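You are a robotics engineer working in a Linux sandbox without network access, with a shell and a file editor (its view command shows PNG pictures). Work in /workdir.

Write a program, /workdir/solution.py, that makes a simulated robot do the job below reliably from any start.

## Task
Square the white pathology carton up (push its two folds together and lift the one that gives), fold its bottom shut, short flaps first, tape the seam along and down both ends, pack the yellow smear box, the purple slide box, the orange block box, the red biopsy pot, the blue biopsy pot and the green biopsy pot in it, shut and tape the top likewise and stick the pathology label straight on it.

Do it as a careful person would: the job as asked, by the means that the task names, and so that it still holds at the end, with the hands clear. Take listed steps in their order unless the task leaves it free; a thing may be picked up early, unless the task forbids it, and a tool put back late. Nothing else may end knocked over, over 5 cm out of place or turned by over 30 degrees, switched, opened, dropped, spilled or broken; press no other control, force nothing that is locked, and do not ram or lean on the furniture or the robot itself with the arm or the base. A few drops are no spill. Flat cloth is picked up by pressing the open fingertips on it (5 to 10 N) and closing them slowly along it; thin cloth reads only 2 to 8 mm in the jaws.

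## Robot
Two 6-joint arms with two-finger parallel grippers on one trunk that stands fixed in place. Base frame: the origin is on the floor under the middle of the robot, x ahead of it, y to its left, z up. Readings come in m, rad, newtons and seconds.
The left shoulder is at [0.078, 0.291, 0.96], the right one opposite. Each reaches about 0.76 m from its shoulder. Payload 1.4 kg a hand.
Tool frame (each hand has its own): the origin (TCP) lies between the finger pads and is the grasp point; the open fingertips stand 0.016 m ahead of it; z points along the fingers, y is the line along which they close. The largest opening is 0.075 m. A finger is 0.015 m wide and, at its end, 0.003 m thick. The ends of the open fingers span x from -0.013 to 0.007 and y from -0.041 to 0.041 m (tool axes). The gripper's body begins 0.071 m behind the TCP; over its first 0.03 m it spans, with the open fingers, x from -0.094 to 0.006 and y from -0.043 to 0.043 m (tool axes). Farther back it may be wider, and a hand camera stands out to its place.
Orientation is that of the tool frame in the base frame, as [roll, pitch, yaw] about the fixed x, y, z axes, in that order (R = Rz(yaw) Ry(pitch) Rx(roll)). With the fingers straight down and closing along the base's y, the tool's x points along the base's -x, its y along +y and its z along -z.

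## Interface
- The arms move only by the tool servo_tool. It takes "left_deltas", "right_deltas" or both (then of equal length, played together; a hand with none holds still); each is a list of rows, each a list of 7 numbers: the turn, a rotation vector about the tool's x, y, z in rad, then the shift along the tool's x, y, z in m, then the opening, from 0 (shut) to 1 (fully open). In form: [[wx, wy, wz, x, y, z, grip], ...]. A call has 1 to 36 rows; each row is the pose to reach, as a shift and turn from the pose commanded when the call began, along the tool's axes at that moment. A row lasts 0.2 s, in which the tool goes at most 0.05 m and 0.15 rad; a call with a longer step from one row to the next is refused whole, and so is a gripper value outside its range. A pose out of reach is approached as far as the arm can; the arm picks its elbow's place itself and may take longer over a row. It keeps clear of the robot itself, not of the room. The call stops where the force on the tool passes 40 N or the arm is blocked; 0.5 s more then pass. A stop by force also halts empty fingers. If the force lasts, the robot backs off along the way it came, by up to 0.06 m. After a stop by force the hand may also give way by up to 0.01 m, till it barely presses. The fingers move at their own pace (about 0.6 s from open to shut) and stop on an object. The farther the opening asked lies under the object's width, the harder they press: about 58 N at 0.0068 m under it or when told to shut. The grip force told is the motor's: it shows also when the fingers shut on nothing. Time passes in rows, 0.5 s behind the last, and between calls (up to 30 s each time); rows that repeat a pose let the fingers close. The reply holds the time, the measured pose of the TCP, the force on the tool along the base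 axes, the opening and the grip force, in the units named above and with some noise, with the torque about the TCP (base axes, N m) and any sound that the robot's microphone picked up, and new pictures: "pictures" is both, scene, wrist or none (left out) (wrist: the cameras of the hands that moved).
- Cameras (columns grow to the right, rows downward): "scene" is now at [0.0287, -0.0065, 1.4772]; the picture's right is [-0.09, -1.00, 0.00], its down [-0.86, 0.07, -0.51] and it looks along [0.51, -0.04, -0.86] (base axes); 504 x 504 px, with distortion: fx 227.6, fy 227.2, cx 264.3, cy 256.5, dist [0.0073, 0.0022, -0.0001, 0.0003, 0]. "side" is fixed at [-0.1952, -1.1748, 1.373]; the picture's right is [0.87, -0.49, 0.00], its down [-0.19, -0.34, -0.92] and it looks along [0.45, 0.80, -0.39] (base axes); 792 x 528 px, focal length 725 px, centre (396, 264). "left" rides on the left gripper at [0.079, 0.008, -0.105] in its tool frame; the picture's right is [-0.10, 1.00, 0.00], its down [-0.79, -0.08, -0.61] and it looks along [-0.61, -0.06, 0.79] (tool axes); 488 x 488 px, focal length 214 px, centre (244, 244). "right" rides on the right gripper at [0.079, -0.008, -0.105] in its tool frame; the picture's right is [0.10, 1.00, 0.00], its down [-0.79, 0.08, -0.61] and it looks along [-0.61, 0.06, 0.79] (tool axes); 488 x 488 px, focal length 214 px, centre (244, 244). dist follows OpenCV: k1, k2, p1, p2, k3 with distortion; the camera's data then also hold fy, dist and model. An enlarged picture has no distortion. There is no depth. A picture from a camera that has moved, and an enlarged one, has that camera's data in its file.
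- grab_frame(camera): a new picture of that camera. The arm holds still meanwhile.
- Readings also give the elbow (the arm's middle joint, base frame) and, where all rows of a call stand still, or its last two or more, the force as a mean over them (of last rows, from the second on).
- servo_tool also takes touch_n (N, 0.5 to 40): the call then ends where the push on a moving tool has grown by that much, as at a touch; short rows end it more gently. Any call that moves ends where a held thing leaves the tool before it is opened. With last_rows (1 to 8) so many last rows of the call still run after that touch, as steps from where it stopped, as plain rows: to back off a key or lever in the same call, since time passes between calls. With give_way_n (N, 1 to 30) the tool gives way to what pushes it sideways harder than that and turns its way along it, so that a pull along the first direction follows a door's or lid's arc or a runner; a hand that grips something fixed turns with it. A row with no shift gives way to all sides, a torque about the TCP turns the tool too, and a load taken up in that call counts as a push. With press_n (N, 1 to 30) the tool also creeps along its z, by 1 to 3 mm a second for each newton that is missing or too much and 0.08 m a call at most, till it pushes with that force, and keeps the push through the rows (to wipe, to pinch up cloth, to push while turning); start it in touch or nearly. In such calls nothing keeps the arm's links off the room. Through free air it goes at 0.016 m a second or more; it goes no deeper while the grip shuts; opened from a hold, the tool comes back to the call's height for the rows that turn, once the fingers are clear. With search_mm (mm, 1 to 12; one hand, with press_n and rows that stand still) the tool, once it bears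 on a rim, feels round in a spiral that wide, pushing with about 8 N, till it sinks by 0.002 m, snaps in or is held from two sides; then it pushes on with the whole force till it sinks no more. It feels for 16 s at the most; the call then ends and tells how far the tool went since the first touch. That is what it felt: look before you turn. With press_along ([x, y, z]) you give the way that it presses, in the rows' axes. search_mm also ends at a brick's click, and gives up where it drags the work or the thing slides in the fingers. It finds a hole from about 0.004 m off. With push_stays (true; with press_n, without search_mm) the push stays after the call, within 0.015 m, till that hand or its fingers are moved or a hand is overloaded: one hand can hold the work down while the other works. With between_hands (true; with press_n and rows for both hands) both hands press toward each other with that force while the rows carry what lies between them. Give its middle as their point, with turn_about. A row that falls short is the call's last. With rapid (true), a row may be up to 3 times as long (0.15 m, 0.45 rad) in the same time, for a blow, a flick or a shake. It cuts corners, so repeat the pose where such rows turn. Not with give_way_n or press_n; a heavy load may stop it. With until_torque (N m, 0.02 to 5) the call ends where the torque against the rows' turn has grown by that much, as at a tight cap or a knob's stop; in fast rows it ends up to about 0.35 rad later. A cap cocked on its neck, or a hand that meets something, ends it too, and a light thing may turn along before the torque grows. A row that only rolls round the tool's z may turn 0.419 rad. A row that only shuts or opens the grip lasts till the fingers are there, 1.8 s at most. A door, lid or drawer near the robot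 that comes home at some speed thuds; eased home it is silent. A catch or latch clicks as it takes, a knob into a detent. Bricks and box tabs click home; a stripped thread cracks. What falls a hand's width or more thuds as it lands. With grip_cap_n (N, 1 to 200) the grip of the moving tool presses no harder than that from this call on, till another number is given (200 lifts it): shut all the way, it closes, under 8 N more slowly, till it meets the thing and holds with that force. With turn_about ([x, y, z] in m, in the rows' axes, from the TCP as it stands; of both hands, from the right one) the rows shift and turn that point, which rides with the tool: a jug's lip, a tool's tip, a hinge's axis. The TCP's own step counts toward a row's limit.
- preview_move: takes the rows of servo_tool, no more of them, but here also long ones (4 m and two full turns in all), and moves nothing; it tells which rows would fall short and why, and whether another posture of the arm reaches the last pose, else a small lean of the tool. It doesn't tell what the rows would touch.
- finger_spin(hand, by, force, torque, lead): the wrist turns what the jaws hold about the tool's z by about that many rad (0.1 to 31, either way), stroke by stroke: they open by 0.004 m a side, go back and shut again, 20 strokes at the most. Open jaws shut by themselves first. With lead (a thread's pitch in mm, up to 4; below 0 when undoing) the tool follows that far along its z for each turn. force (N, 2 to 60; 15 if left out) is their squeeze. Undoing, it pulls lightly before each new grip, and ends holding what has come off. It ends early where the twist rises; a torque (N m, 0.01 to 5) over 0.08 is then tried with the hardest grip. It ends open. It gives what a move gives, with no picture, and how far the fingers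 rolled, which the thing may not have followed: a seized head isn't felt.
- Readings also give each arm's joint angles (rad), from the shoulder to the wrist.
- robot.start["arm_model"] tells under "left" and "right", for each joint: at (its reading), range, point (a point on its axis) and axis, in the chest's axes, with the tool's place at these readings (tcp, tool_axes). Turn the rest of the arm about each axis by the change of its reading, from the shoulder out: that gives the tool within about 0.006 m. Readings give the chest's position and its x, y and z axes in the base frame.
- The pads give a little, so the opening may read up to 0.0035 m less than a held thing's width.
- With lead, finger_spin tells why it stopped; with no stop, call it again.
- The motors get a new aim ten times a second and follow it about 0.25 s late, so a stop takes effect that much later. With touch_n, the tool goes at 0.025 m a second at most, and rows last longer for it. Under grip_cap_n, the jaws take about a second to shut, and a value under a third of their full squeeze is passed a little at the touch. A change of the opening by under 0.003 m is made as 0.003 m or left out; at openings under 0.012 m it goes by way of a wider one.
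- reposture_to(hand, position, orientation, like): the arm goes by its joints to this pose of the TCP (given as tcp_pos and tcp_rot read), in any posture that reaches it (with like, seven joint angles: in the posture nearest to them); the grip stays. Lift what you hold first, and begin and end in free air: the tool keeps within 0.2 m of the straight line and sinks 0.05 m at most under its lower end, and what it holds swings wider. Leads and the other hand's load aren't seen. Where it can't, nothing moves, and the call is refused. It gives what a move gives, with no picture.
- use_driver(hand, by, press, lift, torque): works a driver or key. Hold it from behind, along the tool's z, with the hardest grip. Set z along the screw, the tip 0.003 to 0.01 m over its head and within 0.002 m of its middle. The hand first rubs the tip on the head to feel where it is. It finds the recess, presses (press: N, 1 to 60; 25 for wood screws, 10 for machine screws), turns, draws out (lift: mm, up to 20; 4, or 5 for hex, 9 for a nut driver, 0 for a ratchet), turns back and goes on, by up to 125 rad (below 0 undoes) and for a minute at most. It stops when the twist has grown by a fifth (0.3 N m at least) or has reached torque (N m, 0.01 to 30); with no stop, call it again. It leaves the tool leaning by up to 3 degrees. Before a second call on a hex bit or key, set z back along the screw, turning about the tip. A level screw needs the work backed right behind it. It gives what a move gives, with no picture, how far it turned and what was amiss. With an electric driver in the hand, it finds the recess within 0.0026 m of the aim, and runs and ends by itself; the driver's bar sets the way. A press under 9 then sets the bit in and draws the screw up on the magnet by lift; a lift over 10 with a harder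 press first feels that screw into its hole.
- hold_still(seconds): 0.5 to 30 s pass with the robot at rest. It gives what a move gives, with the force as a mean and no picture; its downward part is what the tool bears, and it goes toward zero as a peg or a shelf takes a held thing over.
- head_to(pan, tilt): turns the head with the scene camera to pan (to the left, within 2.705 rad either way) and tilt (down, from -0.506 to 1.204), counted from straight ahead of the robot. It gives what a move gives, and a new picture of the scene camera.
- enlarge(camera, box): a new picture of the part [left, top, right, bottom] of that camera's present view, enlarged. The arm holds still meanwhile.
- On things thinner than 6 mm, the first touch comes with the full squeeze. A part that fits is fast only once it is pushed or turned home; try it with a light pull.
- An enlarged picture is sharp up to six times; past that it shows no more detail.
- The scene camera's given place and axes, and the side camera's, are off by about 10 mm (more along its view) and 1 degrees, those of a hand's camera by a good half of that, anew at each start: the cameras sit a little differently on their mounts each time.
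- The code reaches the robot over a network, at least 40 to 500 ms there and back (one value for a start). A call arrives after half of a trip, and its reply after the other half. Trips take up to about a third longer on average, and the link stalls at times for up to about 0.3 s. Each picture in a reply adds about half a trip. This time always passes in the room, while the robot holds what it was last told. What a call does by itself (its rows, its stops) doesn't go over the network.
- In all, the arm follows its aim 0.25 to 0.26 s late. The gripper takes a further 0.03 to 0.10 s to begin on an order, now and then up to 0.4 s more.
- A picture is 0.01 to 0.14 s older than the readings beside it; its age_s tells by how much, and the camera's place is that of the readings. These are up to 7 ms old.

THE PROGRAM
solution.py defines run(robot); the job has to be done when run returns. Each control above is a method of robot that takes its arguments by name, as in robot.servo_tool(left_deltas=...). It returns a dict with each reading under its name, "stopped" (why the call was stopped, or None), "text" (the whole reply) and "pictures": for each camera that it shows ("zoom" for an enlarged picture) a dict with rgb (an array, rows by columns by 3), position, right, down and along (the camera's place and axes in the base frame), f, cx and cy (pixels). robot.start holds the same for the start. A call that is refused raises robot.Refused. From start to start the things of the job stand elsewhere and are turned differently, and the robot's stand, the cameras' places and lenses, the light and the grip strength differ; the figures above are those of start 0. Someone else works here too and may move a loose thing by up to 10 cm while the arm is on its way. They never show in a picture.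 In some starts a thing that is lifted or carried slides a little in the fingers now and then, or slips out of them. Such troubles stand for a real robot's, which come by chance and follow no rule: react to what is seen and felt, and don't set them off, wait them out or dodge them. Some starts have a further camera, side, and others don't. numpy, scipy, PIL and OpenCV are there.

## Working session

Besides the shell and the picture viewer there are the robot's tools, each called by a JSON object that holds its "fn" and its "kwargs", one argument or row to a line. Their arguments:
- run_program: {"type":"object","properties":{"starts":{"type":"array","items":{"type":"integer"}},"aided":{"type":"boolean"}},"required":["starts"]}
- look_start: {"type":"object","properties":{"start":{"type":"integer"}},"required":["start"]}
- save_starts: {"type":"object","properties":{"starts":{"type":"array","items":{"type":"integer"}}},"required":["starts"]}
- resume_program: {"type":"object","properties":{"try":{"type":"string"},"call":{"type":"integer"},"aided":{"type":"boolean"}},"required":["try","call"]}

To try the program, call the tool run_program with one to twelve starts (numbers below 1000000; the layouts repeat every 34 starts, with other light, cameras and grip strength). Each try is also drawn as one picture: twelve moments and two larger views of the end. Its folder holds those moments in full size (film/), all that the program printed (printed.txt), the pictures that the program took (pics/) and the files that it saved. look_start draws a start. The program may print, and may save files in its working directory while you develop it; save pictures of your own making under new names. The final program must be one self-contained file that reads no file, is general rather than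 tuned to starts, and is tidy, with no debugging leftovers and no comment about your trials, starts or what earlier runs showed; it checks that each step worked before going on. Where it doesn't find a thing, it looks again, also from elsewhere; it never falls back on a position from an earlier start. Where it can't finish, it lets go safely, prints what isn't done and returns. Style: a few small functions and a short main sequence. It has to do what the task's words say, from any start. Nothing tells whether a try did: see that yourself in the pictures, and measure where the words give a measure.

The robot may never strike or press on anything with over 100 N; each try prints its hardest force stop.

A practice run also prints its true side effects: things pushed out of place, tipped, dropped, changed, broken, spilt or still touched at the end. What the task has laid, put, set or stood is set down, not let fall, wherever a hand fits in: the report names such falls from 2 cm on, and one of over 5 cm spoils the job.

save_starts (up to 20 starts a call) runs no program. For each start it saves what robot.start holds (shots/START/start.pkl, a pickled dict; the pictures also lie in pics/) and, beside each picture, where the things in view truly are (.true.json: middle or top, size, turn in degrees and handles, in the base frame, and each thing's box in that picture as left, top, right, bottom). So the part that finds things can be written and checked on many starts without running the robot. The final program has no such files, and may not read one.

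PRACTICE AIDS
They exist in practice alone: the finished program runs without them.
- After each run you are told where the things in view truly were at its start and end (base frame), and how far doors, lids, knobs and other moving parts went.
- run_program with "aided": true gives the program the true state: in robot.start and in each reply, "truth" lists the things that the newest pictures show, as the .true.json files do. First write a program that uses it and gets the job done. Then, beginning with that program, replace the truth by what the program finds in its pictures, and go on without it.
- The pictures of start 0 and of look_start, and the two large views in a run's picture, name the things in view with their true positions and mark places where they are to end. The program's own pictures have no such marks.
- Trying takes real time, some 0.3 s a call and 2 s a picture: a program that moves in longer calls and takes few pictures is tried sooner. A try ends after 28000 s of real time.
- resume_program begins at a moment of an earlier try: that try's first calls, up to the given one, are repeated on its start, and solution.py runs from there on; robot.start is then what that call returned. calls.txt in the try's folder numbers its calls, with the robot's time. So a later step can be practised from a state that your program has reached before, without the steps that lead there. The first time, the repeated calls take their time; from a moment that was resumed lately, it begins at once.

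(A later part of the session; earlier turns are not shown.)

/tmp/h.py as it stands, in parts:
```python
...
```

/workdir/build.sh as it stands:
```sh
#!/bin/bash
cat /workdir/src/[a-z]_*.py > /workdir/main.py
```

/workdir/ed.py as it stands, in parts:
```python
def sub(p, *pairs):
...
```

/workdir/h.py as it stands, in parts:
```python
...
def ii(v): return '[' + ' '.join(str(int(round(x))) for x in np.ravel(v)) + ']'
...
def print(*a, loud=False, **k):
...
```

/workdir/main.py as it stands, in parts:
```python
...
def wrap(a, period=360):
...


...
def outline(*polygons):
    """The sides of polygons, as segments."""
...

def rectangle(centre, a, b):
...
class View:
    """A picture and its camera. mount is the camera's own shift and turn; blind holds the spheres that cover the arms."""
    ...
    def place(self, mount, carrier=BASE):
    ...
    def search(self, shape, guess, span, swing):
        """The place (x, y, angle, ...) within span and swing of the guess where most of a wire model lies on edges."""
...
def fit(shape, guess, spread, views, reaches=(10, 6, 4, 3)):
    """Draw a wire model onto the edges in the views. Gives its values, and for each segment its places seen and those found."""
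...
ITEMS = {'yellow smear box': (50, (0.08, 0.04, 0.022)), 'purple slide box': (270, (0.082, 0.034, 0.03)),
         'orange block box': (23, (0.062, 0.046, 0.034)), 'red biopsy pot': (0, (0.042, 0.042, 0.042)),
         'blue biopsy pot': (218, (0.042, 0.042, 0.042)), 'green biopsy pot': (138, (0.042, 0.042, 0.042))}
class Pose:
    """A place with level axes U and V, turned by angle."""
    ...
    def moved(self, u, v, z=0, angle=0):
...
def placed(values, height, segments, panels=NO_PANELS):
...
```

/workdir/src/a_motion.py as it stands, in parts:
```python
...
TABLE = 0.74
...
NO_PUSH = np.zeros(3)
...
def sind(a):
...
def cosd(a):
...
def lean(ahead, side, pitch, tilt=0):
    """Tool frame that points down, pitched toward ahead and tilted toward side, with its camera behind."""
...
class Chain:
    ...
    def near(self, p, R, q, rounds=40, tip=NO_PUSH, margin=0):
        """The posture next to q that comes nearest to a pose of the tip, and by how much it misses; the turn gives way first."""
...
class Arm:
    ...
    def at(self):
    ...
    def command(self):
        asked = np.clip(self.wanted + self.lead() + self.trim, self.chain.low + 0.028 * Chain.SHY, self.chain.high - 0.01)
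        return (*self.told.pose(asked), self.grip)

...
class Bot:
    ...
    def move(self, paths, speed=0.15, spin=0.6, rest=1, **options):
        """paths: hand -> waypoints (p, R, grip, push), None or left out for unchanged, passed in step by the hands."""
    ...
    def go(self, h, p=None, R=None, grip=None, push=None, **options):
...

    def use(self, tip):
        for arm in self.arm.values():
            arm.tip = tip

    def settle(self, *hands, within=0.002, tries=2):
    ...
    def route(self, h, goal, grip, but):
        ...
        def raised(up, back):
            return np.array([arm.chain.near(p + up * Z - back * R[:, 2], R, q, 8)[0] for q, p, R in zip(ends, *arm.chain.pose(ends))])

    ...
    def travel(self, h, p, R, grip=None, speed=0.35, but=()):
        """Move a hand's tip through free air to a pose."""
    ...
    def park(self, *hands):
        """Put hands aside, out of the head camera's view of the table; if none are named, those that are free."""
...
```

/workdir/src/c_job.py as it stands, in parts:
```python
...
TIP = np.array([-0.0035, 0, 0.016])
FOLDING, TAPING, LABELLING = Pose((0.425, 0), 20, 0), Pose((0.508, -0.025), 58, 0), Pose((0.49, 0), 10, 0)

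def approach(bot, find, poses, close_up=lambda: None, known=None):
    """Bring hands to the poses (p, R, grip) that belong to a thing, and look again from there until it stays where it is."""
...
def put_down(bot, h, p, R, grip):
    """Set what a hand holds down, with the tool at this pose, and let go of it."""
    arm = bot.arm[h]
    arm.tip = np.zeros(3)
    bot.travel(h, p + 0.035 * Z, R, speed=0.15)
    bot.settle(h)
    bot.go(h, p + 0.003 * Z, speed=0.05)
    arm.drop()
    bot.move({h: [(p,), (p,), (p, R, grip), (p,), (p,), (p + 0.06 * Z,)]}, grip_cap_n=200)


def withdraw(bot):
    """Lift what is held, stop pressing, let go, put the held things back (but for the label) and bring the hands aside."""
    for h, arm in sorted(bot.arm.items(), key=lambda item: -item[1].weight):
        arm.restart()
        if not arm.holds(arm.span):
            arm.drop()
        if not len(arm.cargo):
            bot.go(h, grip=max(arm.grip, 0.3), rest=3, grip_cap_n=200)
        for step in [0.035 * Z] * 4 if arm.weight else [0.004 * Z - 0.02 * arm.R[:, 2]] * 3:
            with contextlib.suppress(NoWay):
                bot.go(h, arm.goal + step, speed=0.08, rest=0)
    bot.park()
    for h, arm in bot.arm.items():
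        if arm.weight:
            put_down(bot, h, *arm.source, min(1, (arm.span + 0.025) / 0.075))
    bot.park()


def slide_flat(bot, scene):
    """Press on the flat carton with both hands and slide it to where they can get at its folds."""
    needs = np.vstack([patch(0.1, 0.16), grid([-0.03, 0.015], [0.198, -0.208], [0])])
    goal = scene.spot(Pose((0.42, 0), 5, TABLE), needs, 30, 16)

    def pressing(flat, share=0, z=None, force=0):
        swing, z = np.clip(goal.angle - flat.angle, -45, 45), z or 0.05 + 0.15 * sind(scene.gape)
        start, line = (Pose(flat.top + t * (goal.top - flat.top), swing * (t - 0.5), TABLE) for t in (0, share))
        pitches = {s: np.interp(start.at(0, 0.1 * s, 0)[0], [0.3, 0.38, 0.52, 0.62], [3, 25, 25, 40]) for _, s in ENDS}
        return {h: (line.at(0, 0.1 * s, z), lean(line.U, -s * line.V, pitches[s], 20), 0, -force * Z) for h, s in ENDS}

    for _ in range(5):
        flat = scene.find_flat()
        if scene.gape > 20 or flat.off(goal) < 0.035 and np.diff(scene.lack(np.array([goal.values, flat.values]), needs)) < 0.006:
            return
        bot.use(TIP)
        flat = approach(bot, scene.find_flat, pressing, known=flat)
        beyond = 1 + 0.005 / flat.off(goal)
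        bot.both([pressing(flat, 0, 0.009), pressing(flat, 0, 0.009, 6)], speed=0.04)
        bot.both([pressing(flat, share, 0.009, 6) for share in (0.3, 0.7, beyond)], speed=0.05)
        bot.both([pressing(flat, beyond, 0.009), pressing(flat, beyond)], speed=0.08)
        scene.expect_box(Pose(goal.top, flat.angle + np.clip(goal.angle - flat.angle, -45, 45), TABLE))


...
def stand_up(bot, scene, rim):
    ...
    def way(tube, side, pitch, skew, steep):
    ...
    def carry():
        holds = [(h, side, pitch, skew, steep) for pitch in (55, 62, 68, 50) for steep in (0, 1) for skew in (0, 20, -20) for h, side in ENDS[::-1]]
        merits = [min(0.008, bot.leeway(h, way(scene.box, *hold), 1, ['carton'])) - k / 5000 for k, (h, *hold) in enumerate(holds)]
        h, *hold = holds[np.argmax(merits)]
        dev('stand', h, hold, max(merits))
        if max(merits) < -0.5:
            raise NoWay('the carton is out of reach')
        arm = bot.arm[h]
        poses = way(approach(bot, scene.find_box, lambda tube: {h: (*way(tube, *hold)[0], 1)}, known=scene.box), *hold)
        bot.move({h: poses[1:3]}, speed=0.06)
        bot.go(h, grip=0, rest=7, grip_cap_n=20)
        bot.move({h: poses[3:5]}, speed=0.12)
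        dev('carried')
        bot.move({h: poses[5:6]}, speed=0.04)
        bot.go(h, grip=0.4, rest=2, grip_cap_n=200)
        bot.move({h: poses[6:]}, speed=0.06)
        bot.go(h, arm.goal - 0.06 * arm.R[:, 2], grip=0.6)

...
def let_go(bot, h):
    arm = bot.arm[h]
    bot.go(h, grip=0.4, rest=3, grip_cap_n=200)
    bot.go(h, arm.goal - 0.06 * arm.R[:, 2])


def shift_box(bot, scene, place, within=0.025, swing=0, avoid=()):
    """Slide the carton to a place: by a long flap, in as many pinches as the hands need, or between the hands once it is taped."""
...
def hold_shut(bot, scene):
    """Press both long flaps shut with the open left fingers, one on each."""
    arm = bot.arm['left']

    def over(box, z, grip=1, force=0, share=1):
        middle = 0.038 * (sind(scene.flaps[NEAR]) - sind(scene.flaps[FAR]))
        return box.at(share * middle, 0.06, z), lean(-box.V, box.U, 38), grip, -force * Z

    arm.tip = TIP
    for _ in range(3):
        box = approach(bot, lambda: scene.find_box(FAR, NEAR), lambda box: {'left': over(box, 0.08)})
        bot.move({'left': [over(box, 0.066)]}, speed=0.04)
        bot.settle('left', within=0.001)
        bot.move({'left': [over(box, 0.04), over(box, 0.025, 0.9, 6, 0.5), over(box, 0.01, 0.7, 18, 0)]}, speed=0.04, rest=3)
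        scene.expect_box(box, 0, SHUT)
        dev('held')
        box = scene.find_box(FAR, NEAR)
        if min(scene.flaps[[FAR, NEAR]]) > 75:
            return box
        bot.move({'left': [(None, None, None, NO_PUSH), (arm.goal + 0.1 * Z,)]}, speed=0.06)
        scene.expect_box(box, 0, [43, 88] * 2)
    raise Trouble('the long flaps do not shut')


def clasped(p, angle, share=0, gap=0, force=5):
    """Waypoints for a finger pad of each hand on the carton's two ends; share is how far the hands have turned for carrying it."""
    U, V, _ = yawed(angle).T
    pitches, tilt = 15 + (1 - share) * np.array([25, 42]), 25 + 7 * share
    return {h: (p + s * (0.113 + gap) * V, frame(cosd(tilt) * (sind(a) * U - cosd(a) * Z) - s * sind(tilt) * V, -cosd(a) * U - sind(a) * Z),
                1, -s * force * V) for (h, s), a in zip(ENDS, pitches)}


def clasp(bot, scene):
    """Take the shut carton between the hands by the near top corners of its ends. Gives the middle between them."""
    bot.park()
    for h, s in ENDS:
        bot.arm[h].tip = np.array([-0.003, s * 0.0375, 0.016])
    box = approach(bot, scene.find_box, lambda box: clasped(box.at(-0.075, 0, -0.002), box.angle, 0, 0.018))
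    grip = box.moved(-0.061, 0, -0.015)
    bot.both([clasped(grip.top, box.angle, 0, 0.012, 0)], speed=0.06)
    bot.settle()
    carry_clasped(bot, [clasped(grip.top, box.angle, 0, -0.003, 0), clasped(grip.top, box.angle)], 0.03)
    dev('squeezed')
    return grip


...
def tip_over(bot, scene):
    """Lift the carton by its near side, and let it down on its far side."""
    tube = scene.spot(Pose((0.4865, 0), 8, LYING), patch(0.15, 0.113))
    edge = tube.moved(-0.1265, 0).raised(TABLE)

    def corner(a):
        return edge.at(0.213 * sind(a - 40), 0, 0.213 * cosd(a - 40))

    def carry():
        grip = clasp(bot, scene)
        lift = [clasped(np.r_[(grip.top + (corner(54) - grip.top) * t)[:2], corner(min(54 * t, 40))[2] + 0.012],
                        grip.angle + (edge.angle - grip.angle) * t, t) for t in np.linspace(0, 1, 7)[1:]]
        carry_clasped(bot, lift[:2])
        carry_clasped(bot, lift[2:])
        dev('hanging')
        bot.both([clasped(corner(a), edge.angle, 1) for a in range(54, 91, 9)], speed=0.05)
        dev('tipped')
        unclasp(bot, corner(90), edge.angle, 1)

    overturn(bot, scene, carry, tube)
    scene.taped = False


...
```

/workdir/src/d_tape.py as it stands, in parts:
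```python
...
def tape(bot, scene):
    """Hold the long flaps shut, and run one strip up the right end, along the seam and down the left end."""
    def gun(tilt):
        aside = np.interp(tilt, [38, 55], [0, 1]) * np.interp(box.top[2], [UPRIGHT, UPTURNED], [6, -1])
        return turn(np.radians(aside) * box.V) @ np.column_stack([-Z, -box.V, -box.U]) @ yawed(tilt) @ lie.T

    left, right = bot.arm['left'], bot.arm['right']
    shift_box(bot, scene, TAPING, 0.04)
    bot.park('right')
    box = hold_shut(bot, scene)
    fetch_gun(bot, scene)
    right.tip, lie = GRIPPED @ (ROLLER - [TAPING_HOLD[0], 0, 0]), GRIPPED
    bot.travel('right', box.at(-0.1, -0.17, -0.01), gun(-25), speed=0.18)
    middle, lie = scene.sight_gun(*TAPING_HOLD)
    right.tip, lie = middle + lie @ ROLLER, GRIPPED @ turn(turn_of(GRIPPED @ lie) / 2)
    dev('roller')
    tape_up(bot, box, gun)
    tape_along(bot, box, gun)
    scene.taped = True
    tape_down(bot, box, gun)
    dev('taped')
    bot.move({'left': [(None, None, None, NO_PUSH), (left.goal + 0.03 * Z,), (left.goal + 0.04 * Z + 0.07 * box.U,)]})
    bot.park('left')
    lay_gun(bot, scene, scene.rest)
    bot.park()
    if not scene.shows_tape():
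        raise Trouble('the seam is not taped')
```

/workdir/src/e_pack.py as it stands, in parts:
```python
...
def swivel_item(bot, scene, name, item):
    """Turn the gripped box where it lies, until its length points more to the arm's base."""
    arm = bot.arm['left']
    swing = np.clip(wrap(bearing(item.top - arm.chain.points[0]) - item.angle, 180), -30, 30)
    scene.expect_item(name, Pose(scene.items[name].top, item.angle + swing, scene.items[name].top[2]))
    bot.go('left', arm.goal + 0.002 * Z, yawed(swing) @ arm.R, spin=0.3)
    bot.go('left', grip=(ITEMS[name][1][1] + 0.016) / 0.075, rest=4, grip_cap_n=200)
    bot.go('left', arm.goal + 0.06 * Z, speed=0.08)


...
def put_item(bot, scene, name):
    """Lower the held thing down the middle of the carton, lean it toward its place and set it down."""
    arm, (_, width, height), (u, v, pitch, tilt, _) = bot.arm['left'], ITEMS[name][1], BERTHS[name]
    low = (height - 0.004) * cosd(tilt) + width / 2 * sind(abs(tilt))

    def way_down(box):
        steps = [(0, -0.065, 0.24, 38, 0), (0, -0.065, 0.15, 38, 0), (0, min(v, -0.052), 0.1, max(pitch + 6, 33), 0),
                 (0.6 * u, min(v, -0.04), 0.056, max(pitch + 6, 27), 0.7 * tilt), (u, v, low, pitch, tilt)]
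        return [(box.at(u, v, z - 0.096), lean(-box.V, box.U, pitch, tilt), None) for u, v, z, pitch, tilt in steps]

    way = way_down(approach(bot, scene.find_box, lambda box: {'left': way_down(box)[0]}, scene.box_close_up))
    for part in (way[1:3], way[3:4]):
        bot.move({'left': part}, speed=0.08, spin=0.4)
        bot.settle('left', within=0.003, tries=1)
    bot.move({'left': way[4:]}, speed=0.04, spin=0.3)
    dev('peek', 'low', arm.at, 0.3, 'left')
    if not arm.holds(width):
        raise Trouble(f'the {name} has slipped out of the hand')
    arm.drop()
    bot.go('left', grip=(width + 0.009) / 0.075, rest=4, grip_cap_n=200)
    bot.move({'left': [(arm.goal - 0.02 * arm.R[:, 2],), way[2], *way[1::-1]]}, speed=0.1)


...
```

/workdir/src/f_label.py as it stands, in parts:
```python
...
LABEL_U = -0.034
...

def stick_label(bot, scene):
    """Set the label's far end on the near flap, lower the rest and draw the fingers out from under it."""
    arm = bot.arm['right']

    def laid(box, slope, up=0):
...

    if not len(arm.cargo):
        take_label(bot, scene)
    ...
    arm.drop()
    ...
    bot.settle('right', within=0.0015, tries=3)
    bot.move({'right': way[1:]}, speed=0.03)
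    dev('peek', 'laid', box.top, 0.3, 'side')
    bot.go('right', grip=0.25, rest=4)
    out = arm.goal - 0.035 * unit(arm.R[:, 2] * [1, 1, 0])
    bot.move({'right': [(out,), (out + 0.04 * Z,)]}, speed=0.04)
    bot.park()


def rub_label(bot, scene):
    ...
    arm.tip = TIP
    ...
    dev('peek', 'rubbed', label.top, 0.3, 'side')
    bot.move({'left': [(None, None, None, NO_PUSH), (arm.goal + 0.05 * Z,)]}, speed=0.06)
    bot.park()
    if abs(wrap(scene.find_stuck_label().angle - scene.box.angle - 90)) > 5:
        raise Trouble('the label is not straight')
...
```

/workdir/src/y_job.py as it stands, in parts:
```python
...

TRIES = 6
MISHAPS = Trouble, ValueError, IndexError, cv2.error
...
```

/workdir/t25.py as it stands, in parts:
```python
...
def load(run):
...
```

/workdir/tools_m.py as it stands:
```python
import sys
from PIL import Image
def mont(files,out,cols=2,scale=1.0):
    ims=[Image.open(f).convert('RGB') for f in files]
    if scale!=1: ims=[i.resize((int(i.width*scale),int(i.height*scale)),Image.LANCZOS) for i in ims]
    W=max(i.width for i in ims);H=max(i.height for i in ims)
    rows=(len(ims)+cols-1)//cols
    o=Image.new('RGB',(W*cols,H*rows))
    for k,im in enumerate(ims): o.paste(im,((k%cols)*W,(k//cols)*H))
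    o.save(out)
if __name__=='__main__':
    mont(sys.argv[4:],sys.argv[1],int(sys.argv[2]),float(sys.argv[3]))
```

```bash
cd /workdir; ls runs/111_start99/ | grep -E "squeezed|hanging"; python tools_m.py /tmp/a.png 3 0.9 runs/111_start99/p087_squeezed.png runs/111_start99/p117_squeezed.png runs/111_start99/p149_squeezed.png runs/111_start99/p088_*.png runs/111_start99/p118_*.png runs/111_start99/p150_*.png
```

```text
p087_squeezed.pkl
p087_squeezed.png
p102_squeezed.pkl
p102_squeezed.png
p117_squeezed.pkl
p117_squeezed.png
p134_squeezed.pkl
p134_squeezed.png
p149_squeezed.pkl
p149_squeezed.png
p263_squeezed.pkl
p263_squeezed.png
```

View /tmp/a.png

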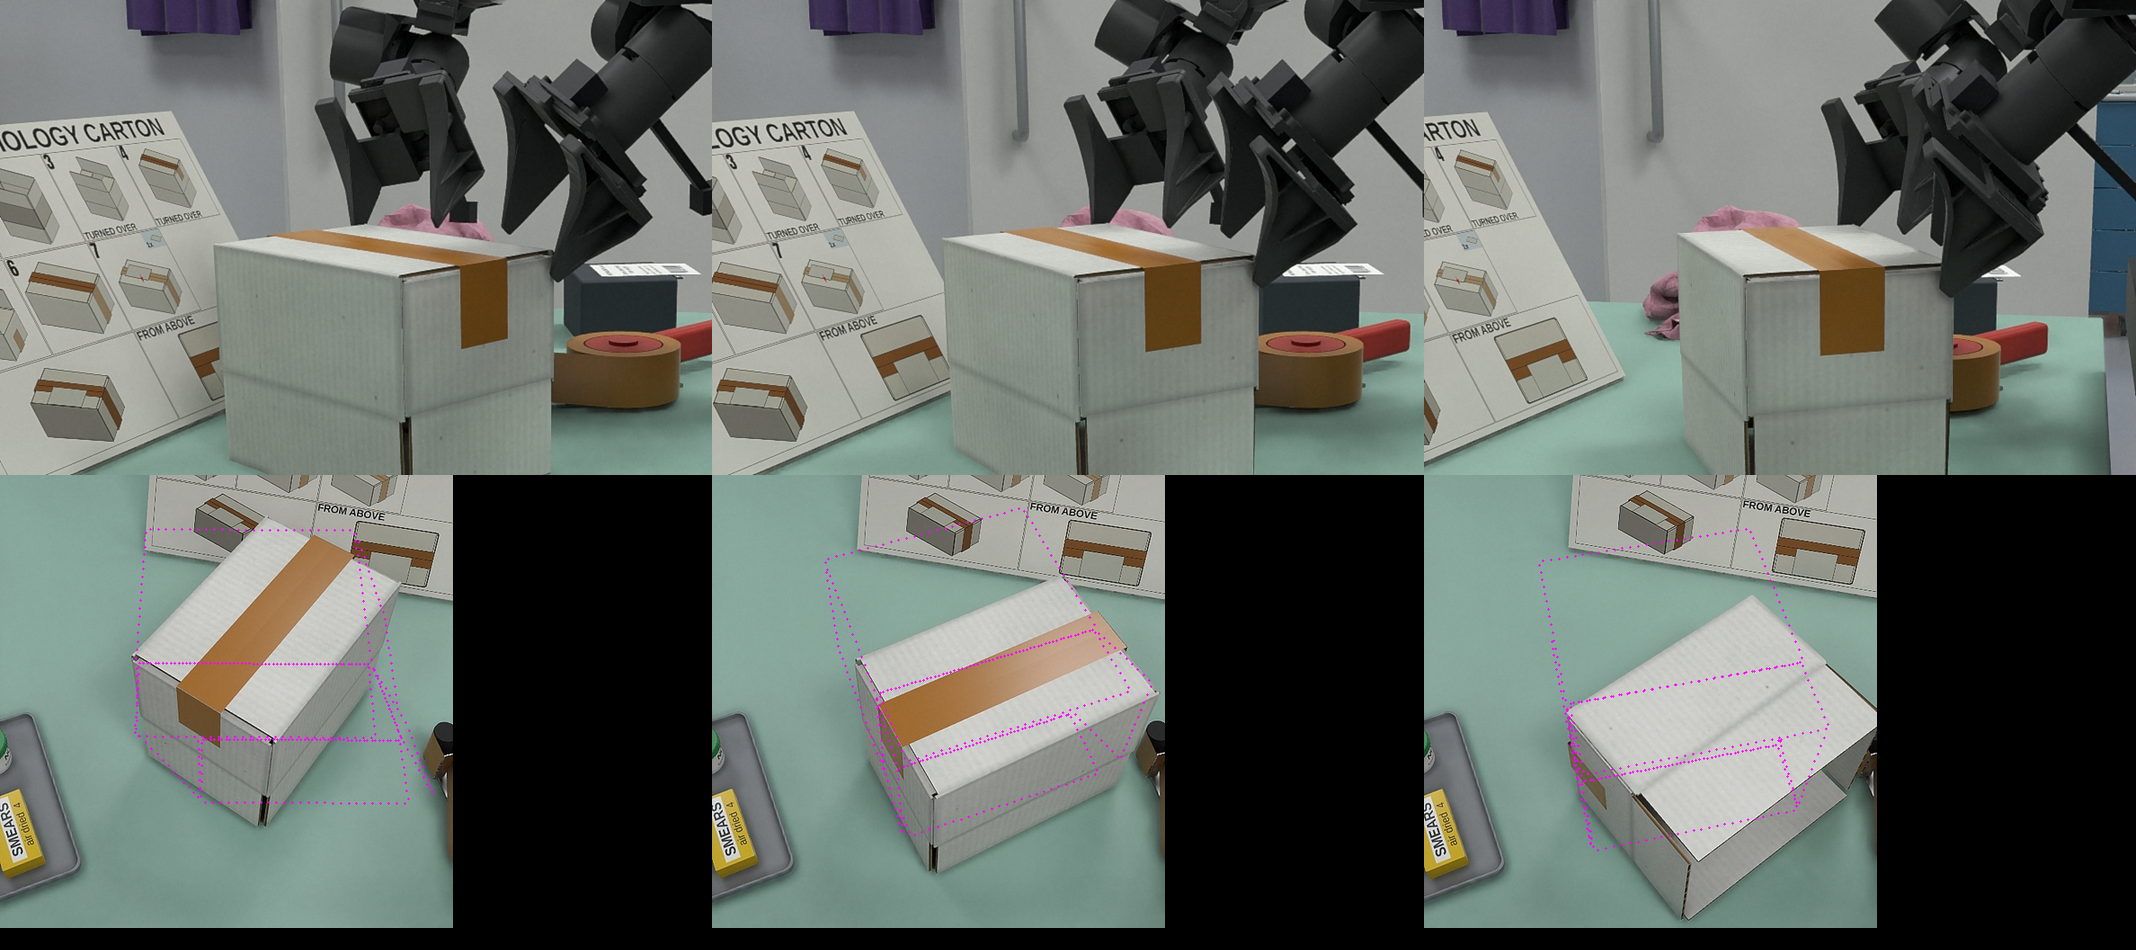

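```bash
cd /workdir; F=$(for d in runs/111_start{69,71,74,77,87,88,89,91,93,96} runs/110_start{39,49,54,59,60}; do ls $d/p*_squeezed.png | head -1; done); python tools_m.py /tmp/a.png 5 0.55 $F; echo $F
```

```text
runs/111_start69/p078_squeezed.png runs/111_start71/p068_squeezed.png runs/111_start74/p081_squeezed.png runs/111_start77/p111_squeezed.png runs/111_start87/p079_squeezed.png runs/111_start88/p112_squeezed.png runs/111_start89/p070_squeezed.png runs/111_start91/p077_squeezed.png runs/111_start93/p075_squeezed.png runs/111_start96/p130_squeezed.png runs/110_start39/p079_squeezed.png runs/110_start49/p073_squeezed.png runs/110_start54/p096_squeezed.png runs/110_start59/p088_squeezed.png runs/110_start60/p084_squeezed.png
```

View /tmp/a.png

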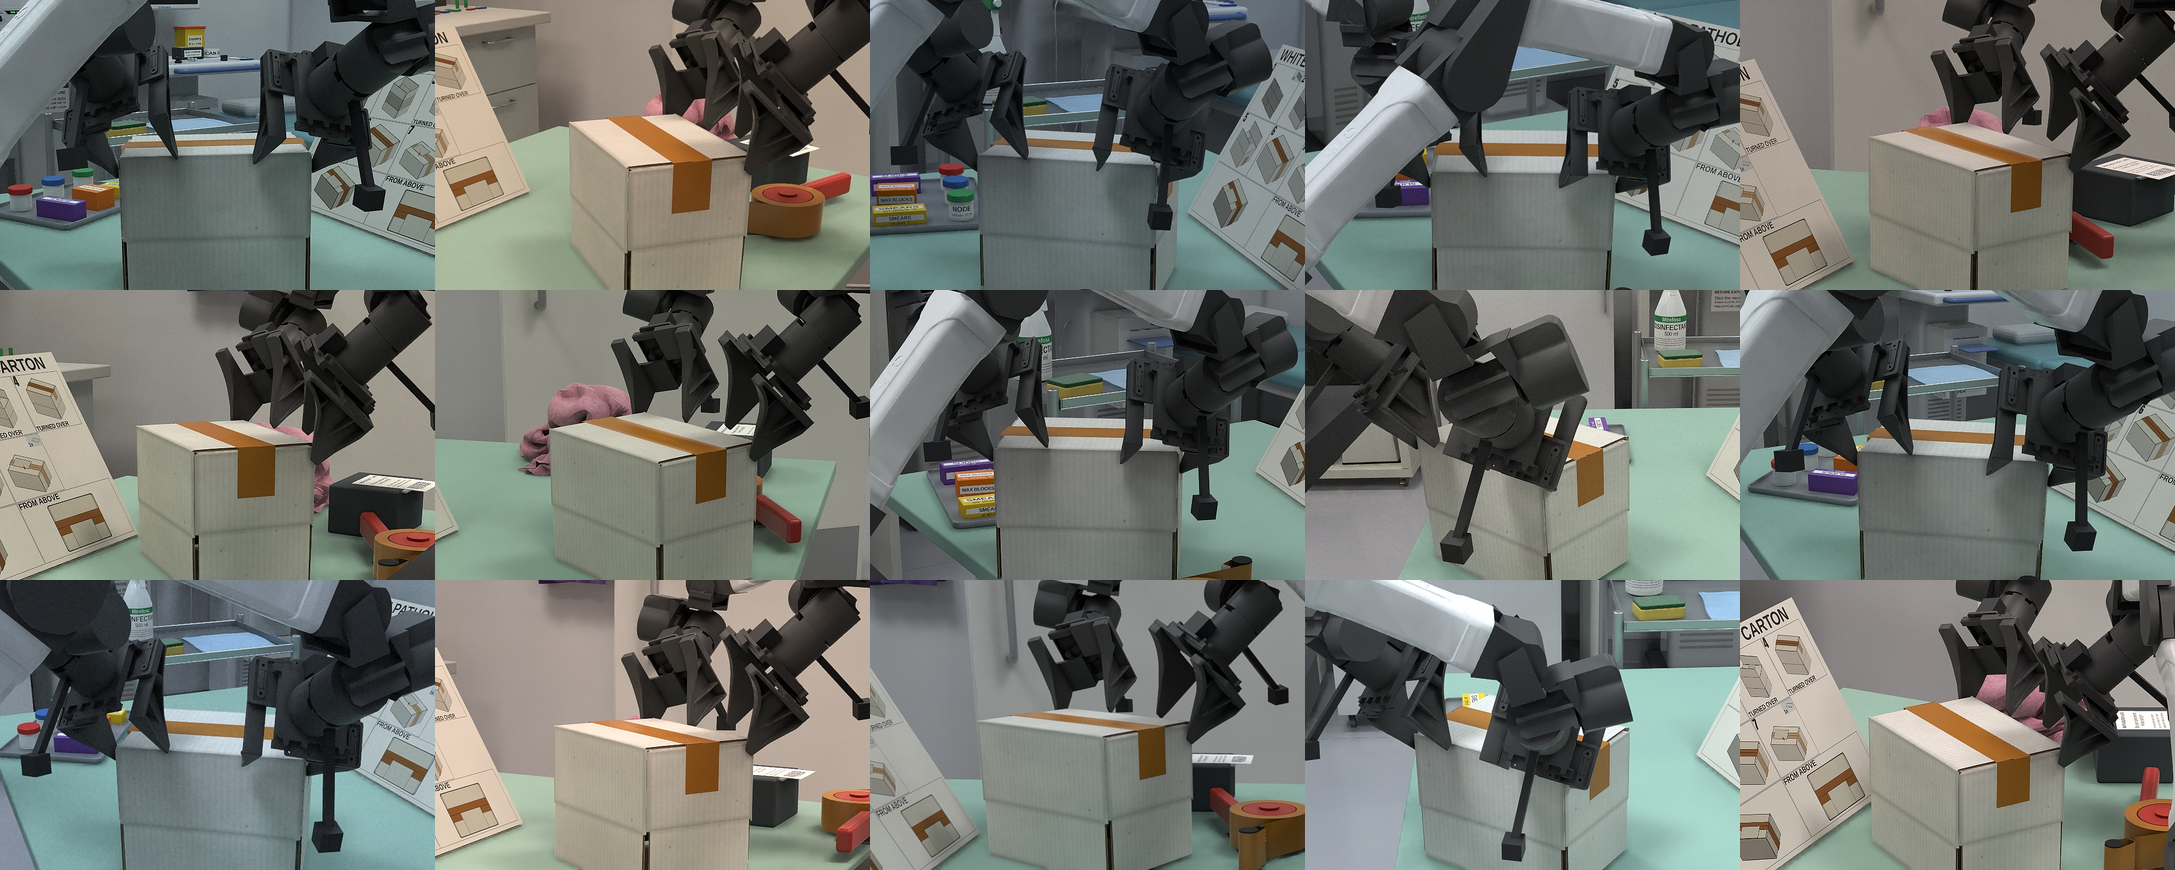

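```bash
cd /workdir; cp -r src old_src17; cat > /tmp/e.py <<'EOF'
from ed import *
sub('src/a_motion.py',
 ("self.chain.high - 0.01)", "self.chain.high - 0.035)"),
 ("arm.chain.near(p + up * Z - back * R[:, 2], R, q, 8)[0]", "arm.chain.near(p + up * Z - back * R[:, 2], R, q, 8, margin=0.08)[0]"),
 ("    def use(self, tip):\n", '''    def release(self, h, grip):
        """Open the fingers, and only then lift the cap on their force."""
        self.go(h, grip=grip, rest=2)
        self.go(h, rest=0, grip_cap_n=200)

    def use(self, tip):
'''))
sub('src/c_job.py',
 ("Pose((0.508, -0.025), 58, 0)", "Pose((0.5, -0.025), 63, 0)"),
 ("    bot.move({h: [(p,), (p,), (p, R, grip), (p,), (p,), (p + 0.06 * Z,)]}, grip_cap_n=200)\n",
  "    bot.move({h: [(p,), (p, R)]}, rest=0)\n    bot.release(h, grip)\n    bot.go(h, p + 0.06 * Z)\n"),
 ("            bot.go(h, grip=max(arm.grip, 0.3), rest=3, grip_cap_n=200)\n", "            bot.release(h, arm.grip or min(1, arm.width / 0.075 + 0.25))\n"),
 ("        bot.go(h, grip=0.4, rest=2, grip_cap_n=200)\n", "        bot.release(h, 0.4)\n"),
 ("    bot.go(h, grip=0.4, rest=3, grip_cap_n=200)\n", "    bot.release(h, 0.4)\n"),
 ("np.array([25, 42]), 25 + 7 * share", "np.array([25, 42]), 28 + 4 * share"),
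 ('''def clasp(bot, scene):
''', '''def clasp_place(bot, box):
    """The middle between the hands on the shut carton; it lies farther from the edge when they have slipped off before."""
    return box.moved(0.004 * min(bot.tries, 2) - 0.057, 0, -0.015)


def clasp(bot, scene):
'''),
 ("    grip = box.moved(-0.061, 0, -0.015)\n", "    grip = clasp_place(bot, box)\n"),
 ("        return edge.at(0.213 * sind(a - 40), 0, 0.213 * cosd(a - 40))\n",
  "        return edge.at(0.162 * sind(a) - width * cosd(a), 0, 0.162 * cosd(a) + width * sind(a))\n"),
 ("    edge = tube.moved(-0.1265, 0).raised(TABLE)\n", "    edge, width = tube.moved(-0.1265, 0).raised(TABLE), 0.0765 + (tube.top - clasp_place(bot, tube).top) @ tube.U\n"),
 ("box.moved(-0.061, 0, -0.015)\n    carry_clasped", "clasp_place(bot, box)\n    carry_clasped"))
sub('src/d_tape.py', ("shift_box(bot, scene, TAPING, 0.04)", "shift_box(bot, scene, TAPING, 0.03)"))
sub('src/e_pack.py',
 ("    bot.go('left', grip=(ITEMS[name][1][1] + 0.016) / 0.075, rest=4, grip_cap_n=200)\n", "    bot.release('left', (ITEMS[name][1][1] + 0.016) / 0.075)\n"),
 ("    bot.go('left', grip=(width + 0.009) / 0.075, rest=4, grip_cap_n=200)\n", "    bot.release('left', (width + 0.009) / 0.075)\n"),
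 ('''lean it toward its place and set it down."""''', '''lean it toward its place, above its neighbours, and set it down."""'''),
 ("(u, v, pitch, tilt, _) = bot.arm", "(u, v, pitch, tilt, long) = bot.arm"),
 ('''        steps = [(0, -0.065, 0.24, 38, 0), (0, -0.065, 0.15, 38, 0), (0, min(v, -0.052), 0.1, max(pitch + 6, 33), 0),
                 (0.6 * u, min(v, -0.04), 0.056, max(pitch + 6, 27), 0.7 * tilt), (u, v, low, pitch, tilt)]
''', '''        middle = [(0, -0.052, 0.1, 33, 0), (0.6 * u, -0.04, 0.056, 27, 0.7 * tilt)] if long else \\
            [(0, v, 0.11, pitch + 6, 0), (0.9 * u, v, 0.09, pitch + 6, tilt), (u, v, low + 0.012, pitch + 1, tilt)]
        steps = [(0, -0.065, 0.24, 38, 0), (0, -0.065, 0.15, 38, 0), *middle, (u, v, low, pitch, tilt)]
'''),
 ("    for part in (way[1:3], way[3:4]):\n        bot.move({'left': part}, speed=0.08, spin=0.4)\n",
  "    for part in (way[1:3], *([pose] for pose in way[3:-1])):\n        bot.move({'left': part}, speed=0.07, spin=0.4)\n"),
 ("bot.move({'left': way[4:]}, speed=0.04, spin=0.3)", "bot.move({'left': way[-1:]}, speed=0.04, spin=0.3)"))
sub('src/f_label.py',
 ('''"""Set the label's far end on the near flap, lower the rest and draw the fingers out from under it."""''',
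  '''"""Set the label's far end on the near flap and hold it there, lower the rest and draw the fingers out from under it."""'''),
 ('''    bot.move({'right': way[1:]}, speed=0.03)
''', '''    bot.move({'right': way[1:-1]}, speed=0.03)
    press_label(bot, box.moved(LABEL_U, 0.038, 0.0025, 90))
    bot.move({'right': way[-1:]}, speed=0.03)
'''),
 ('''    bot.move({'right': [(out,), (out + 0.04 * Z,)]}, speed=0.04)
    bot.park()
''', '''    bot.move({'right': [(out,), (out + 0.04 * Z,)]}, speed=0.04)
    leave_label(bot)
'''),
 ('''def stick_label(bot, scene):
''', '''def over_label(place):
    return place.at(0, 0, 0.03), lean(-place.U, -place.V, 32), 0


def press_label(bot, place):
    """Press the shut left fingertips on a place of the label."""
    bot.arm['left'].tip = TIP
    bot.travel('left', *over_label(place))
    bot.settle('left')
    bot.move({'left': [(place.at(0, 0, 0.002),), (None, None, None, -7 * Z)]}, speed=0.04)


def leave_label(bot):
    bot.move({'left': [(None, None, None, NO_PUSH), (bot.arm['left'].goal + 0.05 * Z,)]}, speed=0.06)
    bot.park()


def stick_label(bot, scene):
'''),
 ('''    arm = bot.arm['left']
    arm.tip = TIP
    label = approach(bot, scene.find_stuck_label, lambda label: {'left': (label.at(0, 0, 0.03), lean(-label.U, -label.V, 30), 0)})
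    bot.move({'left': [(label.at(0, 0, 0.002),), (None, None, None, -7 * Z)]}, speed=0.04)
''', '''    label = approach(bot, scene.find_stuck_label, lambda label: {'left': over_label(label)})
    press_label(bot, label)
'''),
 ('''    bot.move({'left': [(None, None, None, NO_PUSH), (arm.goal + 0.05 * Z,)]}, speed=0.06)
    bot.park()
    if abs''', '''    leave_label(bot)
    if abs'''))
sub('src/y_job.py', ("TRIES = 6", "TRIES = 8"))
EOF
python /tmp/e.py; cat ed.py; ./build.sh; ls runs/1{09,10,11}_start*/p*_fit_stuck.pkl | wc -l; ls runs/1{09,10,11}_start*/p*_inside.pkl | wc -l; sed -n 1,40p t37.py
```

```text
def sub(p, *pairs):
    p='/workdir/'+p; s=open(p).read()
    for a,b in pairs:
        assert a in s, (p,a)
        s=s.replace(a,b)
    open(p,'w').write(s)
def between(p, a, b, new):
    p='/workdir/'+p; s=open(p).read(); i=s.index(a); j=s.index(b,i+1) if b else len(s)
    open(p,'w').write(s[:i]+new+s[j:])
78
166
import sys,glob,pickle,re
from h import *
for d in sorted(glob.glob('runs/111_start*')):
    out=[];last=None
    for f in sorted(glob.glob(d+'/p*_fit_carton2.pkl')):
        x=pickle.load(open(f,'rb'))
        if x['stage'] in ('longs','longs2','swap','shift','tape','tape2'):
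            v=x['values'][:3]*[1000,1000,1]
            if last is None or x['stage']!=last[0]: out.append('|'+x['stage'])
            if last is None or x['stage']!=last[0] or np.abs((v-last[1])*[1,1,3]).max()>5: out.append(ii(v))
            last=x['stage'],v
    print(d[14:],*out)
```

```bash
cd /workdir; python - <<'EOF'
from ed import *
sub('src/f_label.py', ("    label = approach(bot, scene.find_stuck_label,", "    bot.use(TIP)\n    label = approach(bot, scene.find_stuck_label,"))
EOF
./build.sh; cat > t39.py <<'EOF'
import sys,glob,pickle
from h import *
def U(values, z, ends):
    corners = rectangle((0, 0, 0), (0.057, 0, 0), (0, 0.038, 0))
    if ends is None: return placed(values, z, outline(corners))
    rim = np.array([(-0.057, ends, 0), (-0.057, -0.038, 0), (0.057, -0.038, 0), (0.057, ends, 0)])
    return placed(values, z, outline(rim)[:3])
for f in sorted(glob.glob('runs/1[01]?_start*/p*_fit_stuck.pkl')):
    x = pickle.load(open(f,'rb')); pic = x['pic']; box = x['box']
    view = View(dict(pic, rgb=pic['rgb']*x['gains']['scene']), x['mount']['scene'], x['blind'])
    guess = box.moved(-0.034, 0, 0.0025, 90); t = x['truth'].get('pathology label'); out=[]
    for ends in (None, -0.018, -0.005):
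        wire = lambda v: U(v, guess.top[2], ends)
        values, seen, found = fit(wire, view.search(wire, guess.values, 0.028, 9), [0.01,0.01,4], [view], (7,4,3))
        rel = (np.r_[values[:2],0]-np.r_[box.top[:2],0])@box.axes
        out.append(f"{found.sum()/(seen.sum()+4):.2f} {ii(rel[:2]*1000)} {wrap(values[2]-guess.angle):.1f}")
    tr = ii(((np.array(t['centre'])-box.top)@box.axes)*1000)+f" {wrap(t['yaw']-box.angle,90):.0f}" if t else ''
    print(f[5:-14], ' | '.join(out), ' T', tr)
EOF
python t39.py 2>&1 | awk 'NR%2==1 || /start88|start69/' | cut -c1-150
```

```text
109_start0/p202 0.95 [-30 -5] 0.1 | 0.89 [-30 -5] 0.1 | 0.90 [-30 -5] 0.1  T [-31 -4 2] -0
109_start0/p207 0.95 [-30 -3] 0.1 | 0.89 [-30 -3] 0.1 | 0.90 [-30 -3] 0.1  T [-31 -2 2] -0
109_start12/p195 0.94 [-33 -1] 0.8 | 0.71 [-34 0] -0.0 | 0.80 [-34 -1] 0.2  T [-34 -1 3] 1
109_start19/p203 0.95 [-28 4] 0.7 | 0.89 [-29 4] 0.7 | 0.91 [-29 4] 0.7  T [-29 3 2] 1
109_start19/p208 0.95 [-29 4] 0.7 | 0.89 [-29 4] 0.7 | 0.90 [-29 4] 0.7  T [-29 2 2] 1
109_start2/p213 0.94 [-29 -9] 0.1 | 0.73 [-27 -10] 2.5 | 0.80 [-28 -9] 1.7  T [-30 -10 3] -0
109_start26/p202 0.95 [-35 -4] -0.4 | 0.89 [-34 -4] -0.5 | 0.91 [-34 -4] -0.5  T [-35 -5 3] 0
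109_start26/p207 0.95 [-35 -4] -0.2 | 0.89 [-35 -4] -0.3 | 0.91 [-35 -4] -0.3  T [-35 -4 2] -0
109_start28/p253 0.93 [-32 -3] 0.5 | 0.69 [-31 -3] 2.2 | 0.80 [-33 -3] 0.5  T [-33 -3 2] 1
110_start39/p209 0.95 [-34 0] 0.9 | 0.89 [-35 0] 0.9 | 0.91 [-35 0] 0.9  T [-35 -1 2] 0
110_start39/p214 0.95 [-35 0] 0.9 | 0.89 [-35 0] 0.9 | 0.90 [-35 0] 0.9  T [-35 -1 2] 1
110_start49/p201 0.94 [-35 5] 0.4 | 0.71 [-35 5] 0.6 | 0.80 [-35 5] 0.6  T [-36 6 3] 0
110_start54/p228 0.95 [-30 -2] 0.0 | 0.89 [-30 -2] -0.0 | 0.91 [-30 -2] -0.0  T [-30 -1 2] -0
110_start54/p233 0.95 [-30 -3] 0.1 | 0.89 [-30 -3] 0.0 | 0.90 [-30 -3] 0.0  T [-30 -2 2] 0
110_start60/p212 0.94 [-32 -3] 0.5 | 0.71 [-33 -3] 0.4 | 0.80 [-33 -3] 0.4  T [-32 -3 2] 0
110_start66/p214 0.95 [-39 4] 0.4 | 0.89 [-39 4] 0.1 | 0.91 [-39 4] 0.1  T [-39 3 3] 0
110_start66/p219 0.95 [-39 4] 0.6 | 0.89 [-39 4] 0.5 | 0.90 [-39 4] 0.5  T [-39 3 2] 1
111_start69/p202 0.31 [-40 -15] -0.1 | 0.68 [-14 -3] -0.1 | 0.61 [-14 -3] -0.1  T [-314 -550 97] -2
111_start69/p203 0.31 [-40 13] -0.1 | 0.68 [-14 27] -0.1 | 0.63 [-14 23] -0.1  T [-315 -550 97] -3
111_start69/p205 0.31 [-40 -15] -0.1 | 0.68 [-14 26] -0.1 | 0.61 [-14 26] -0.1  T [-316 -552 98] -4
111_start69/p206 0.31 [-40 17] -0.1 | 0.68 [-14 25] -0.1 | 0.61 [-14 26] -0.1  T [-316 -552 98] -4
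111_start69/p208 0.31 [-40 -15] -0.1 | 0.70 [-14 25] -0.1 | 0.61 [-14 26] -0.1  T [-315 -554 101] -4
111_start69/p209 0.33 [-40 -15] -0.2 | 0.68 [-14 25] -0.1 | 0.61 [-14 26] -0.1  T [-315 -554 101] -4
111_start69/p211 0.31 [-40 13] -0.2 | 0.68 [-14 26] -0.1 | 0.61 [-14 26] -0.1  T [-318 -549 99] -6
111_start69/p212 0.31 [-40 13] -0.2 | 0.68 [-14 26] -0.1 | 0.61 [-14 26] -0.1  T [-318 -549 99] -6
111_start69/p214 0.31 [-40 14] -0.1 | 0.68 [-14 26] -0.1 | 0.61 [-14 26] -0.1  T [-315 -552 101] -4
111_start69/p215 0.31 [-40 -15] -0.2 | 0.68 [-14 26] -0.1 | 0.61 [-14 -3] -0.1  T [-315 -552 101] -5
111_start69/p217 0.31 [-40 17] -0.2 | 0.68 [-14 27] -0.1 | 0.61 [-14 23] -0.1  T [-315 -550 101] -6
111_start69/p218 0.31 [-40 17] -0.2 | 0.68 [-14 26] -0.1 | 0.61 [-14 27] -0.1  T [-315 -550 101] -6
111_start71/p210 0.93 [-24 -4] 0.4 | 0.73 [-25 -5] 2.3 | 0.79 [-25 -4] 1.4  T [-24 -3 2] 0
111_start74/p216 0.95 [-34 -6] -0.8 | 0.89 [-34 -5] -1.0 | 0.90 [-34 -6] -1.0  T [-35 -4 3] -1
111_start74/p221 0.95 [-35 -5] -0.8 | 0.89 [-35 -5] -0.8 | 0.90 [-35 -5] -0.8  T [-36 -4 2] -0
111_start77/p251 0.93 [-31 -4] 0.2 | 0.38 [-39 1] -8.4 | 0.64 [-27 -5] 4.7  T [-32 -3 3] -0
111_start88/p243 0.53 [-41 1] -0.1 | 0.89 [-35 0] -0.2 | 0.88 [-35 0] -0.2  T [-36 1 2] -0
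111_start88/p244 0.53 [-41 1] -0.1 | 0.89 [-35 0] -0.2 | 0.88 [-35 0] -0.2  T [-36 1 2] -0
111_start88/p246 0.55 [-41 0] -0.0 | 0.89 [-35 0] -0.1 | 0.88 [-35 0] -0.1  T [-36 1 2] -0
111_start88/p247 0.53 [-41 0] -0.0 | 0.89 [-35 0] -0.1 | 0.88 [-35 0] -0.1  T [-36 1 2] -0
111_start88/p249 0.52 [-41 0] -0.1 | 0.89 [-35 0] -0.2 | 0.88 [-35 0] -0.2  T [-36 1 2] -0
111_start88/p250 0.53 [-41 0] -0.1 | 0.89 [-35 0] -0.2 | 0.88 [-35 0] -0.2  T [-36 1 2] -0
111_start88/p252 0.52 [-41 1] -0.1 | 0.89 [-35 0] -0.2 | 0.88 [-35 0] -0.2  T [-36 1 2] -0
111_start88/p253 0.52 [-41 1] -0.1 | 0.89 [-35 0] -0.2 | 0.88 [-35 0] -0.2  T [-36 1 2] -0
111_start88/p255 0.55 [-41 1] -0.0 | 0.89 [-35 0] -0.2 | 0.88 [-35 0] -0.2  T [-36 1 2] -0
111_start88/p256 0.53 [-41 1] -0.0 | 0.89 [-35 0] -0.2 | 0.88 [-35 0] -0.2  T [-36 1 2] -0
111_start88/p258 0.53 [-41 1] 0.0 | 0.89 [-35 0] -0.1 | 0.88 [-35 0] -0.1  T [-36 1 2] -0
111_start88/p259 0.55 [-41 1] 0.0 | 0.89 [-35 0] -0.1 | 0.88 [-35 0] -0.1  T [-36 1 2] -0
111_start91/p203 0.95 [-31 -4] 0.3 | 0.89 [-31 -4] 0.3 | 0.90 [-31 -4] 0.3  T [-32 -5 2] 0
111_start91/p208 0.95 [-31 -3] 0.5 | 0.89 [-31 -3] 0.5 | 0.90 [-31 -3] 0.5  T [-31 -4 2] 1
111_start93/p201 0.94 [-29 -3] 0.2 | 0.71 [-27 -2] -1.9 | 0.80 [-28 -2] -1.0  T [-30 -2 2] 0
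111_start96/p250 0.95 [-33 0] 1.5 | 0.89 [-34 0] 1.5 | 0.90 [-34 0] 1.5  T [-34 -2 2] 1
111_start96/p255 0.95 [-33 0] 1.5 | 0.89 [-33 0] 1.5 | 0.90 [-33 0] 1.5  T [-34 0 2] 1
111_start99/p281 0.93 [-30 -4] 0.5 | 0.69 [-30 -4] 0.1 | 0.76 [-30 -4] 0.2  T [-31 -3 2] 0
```

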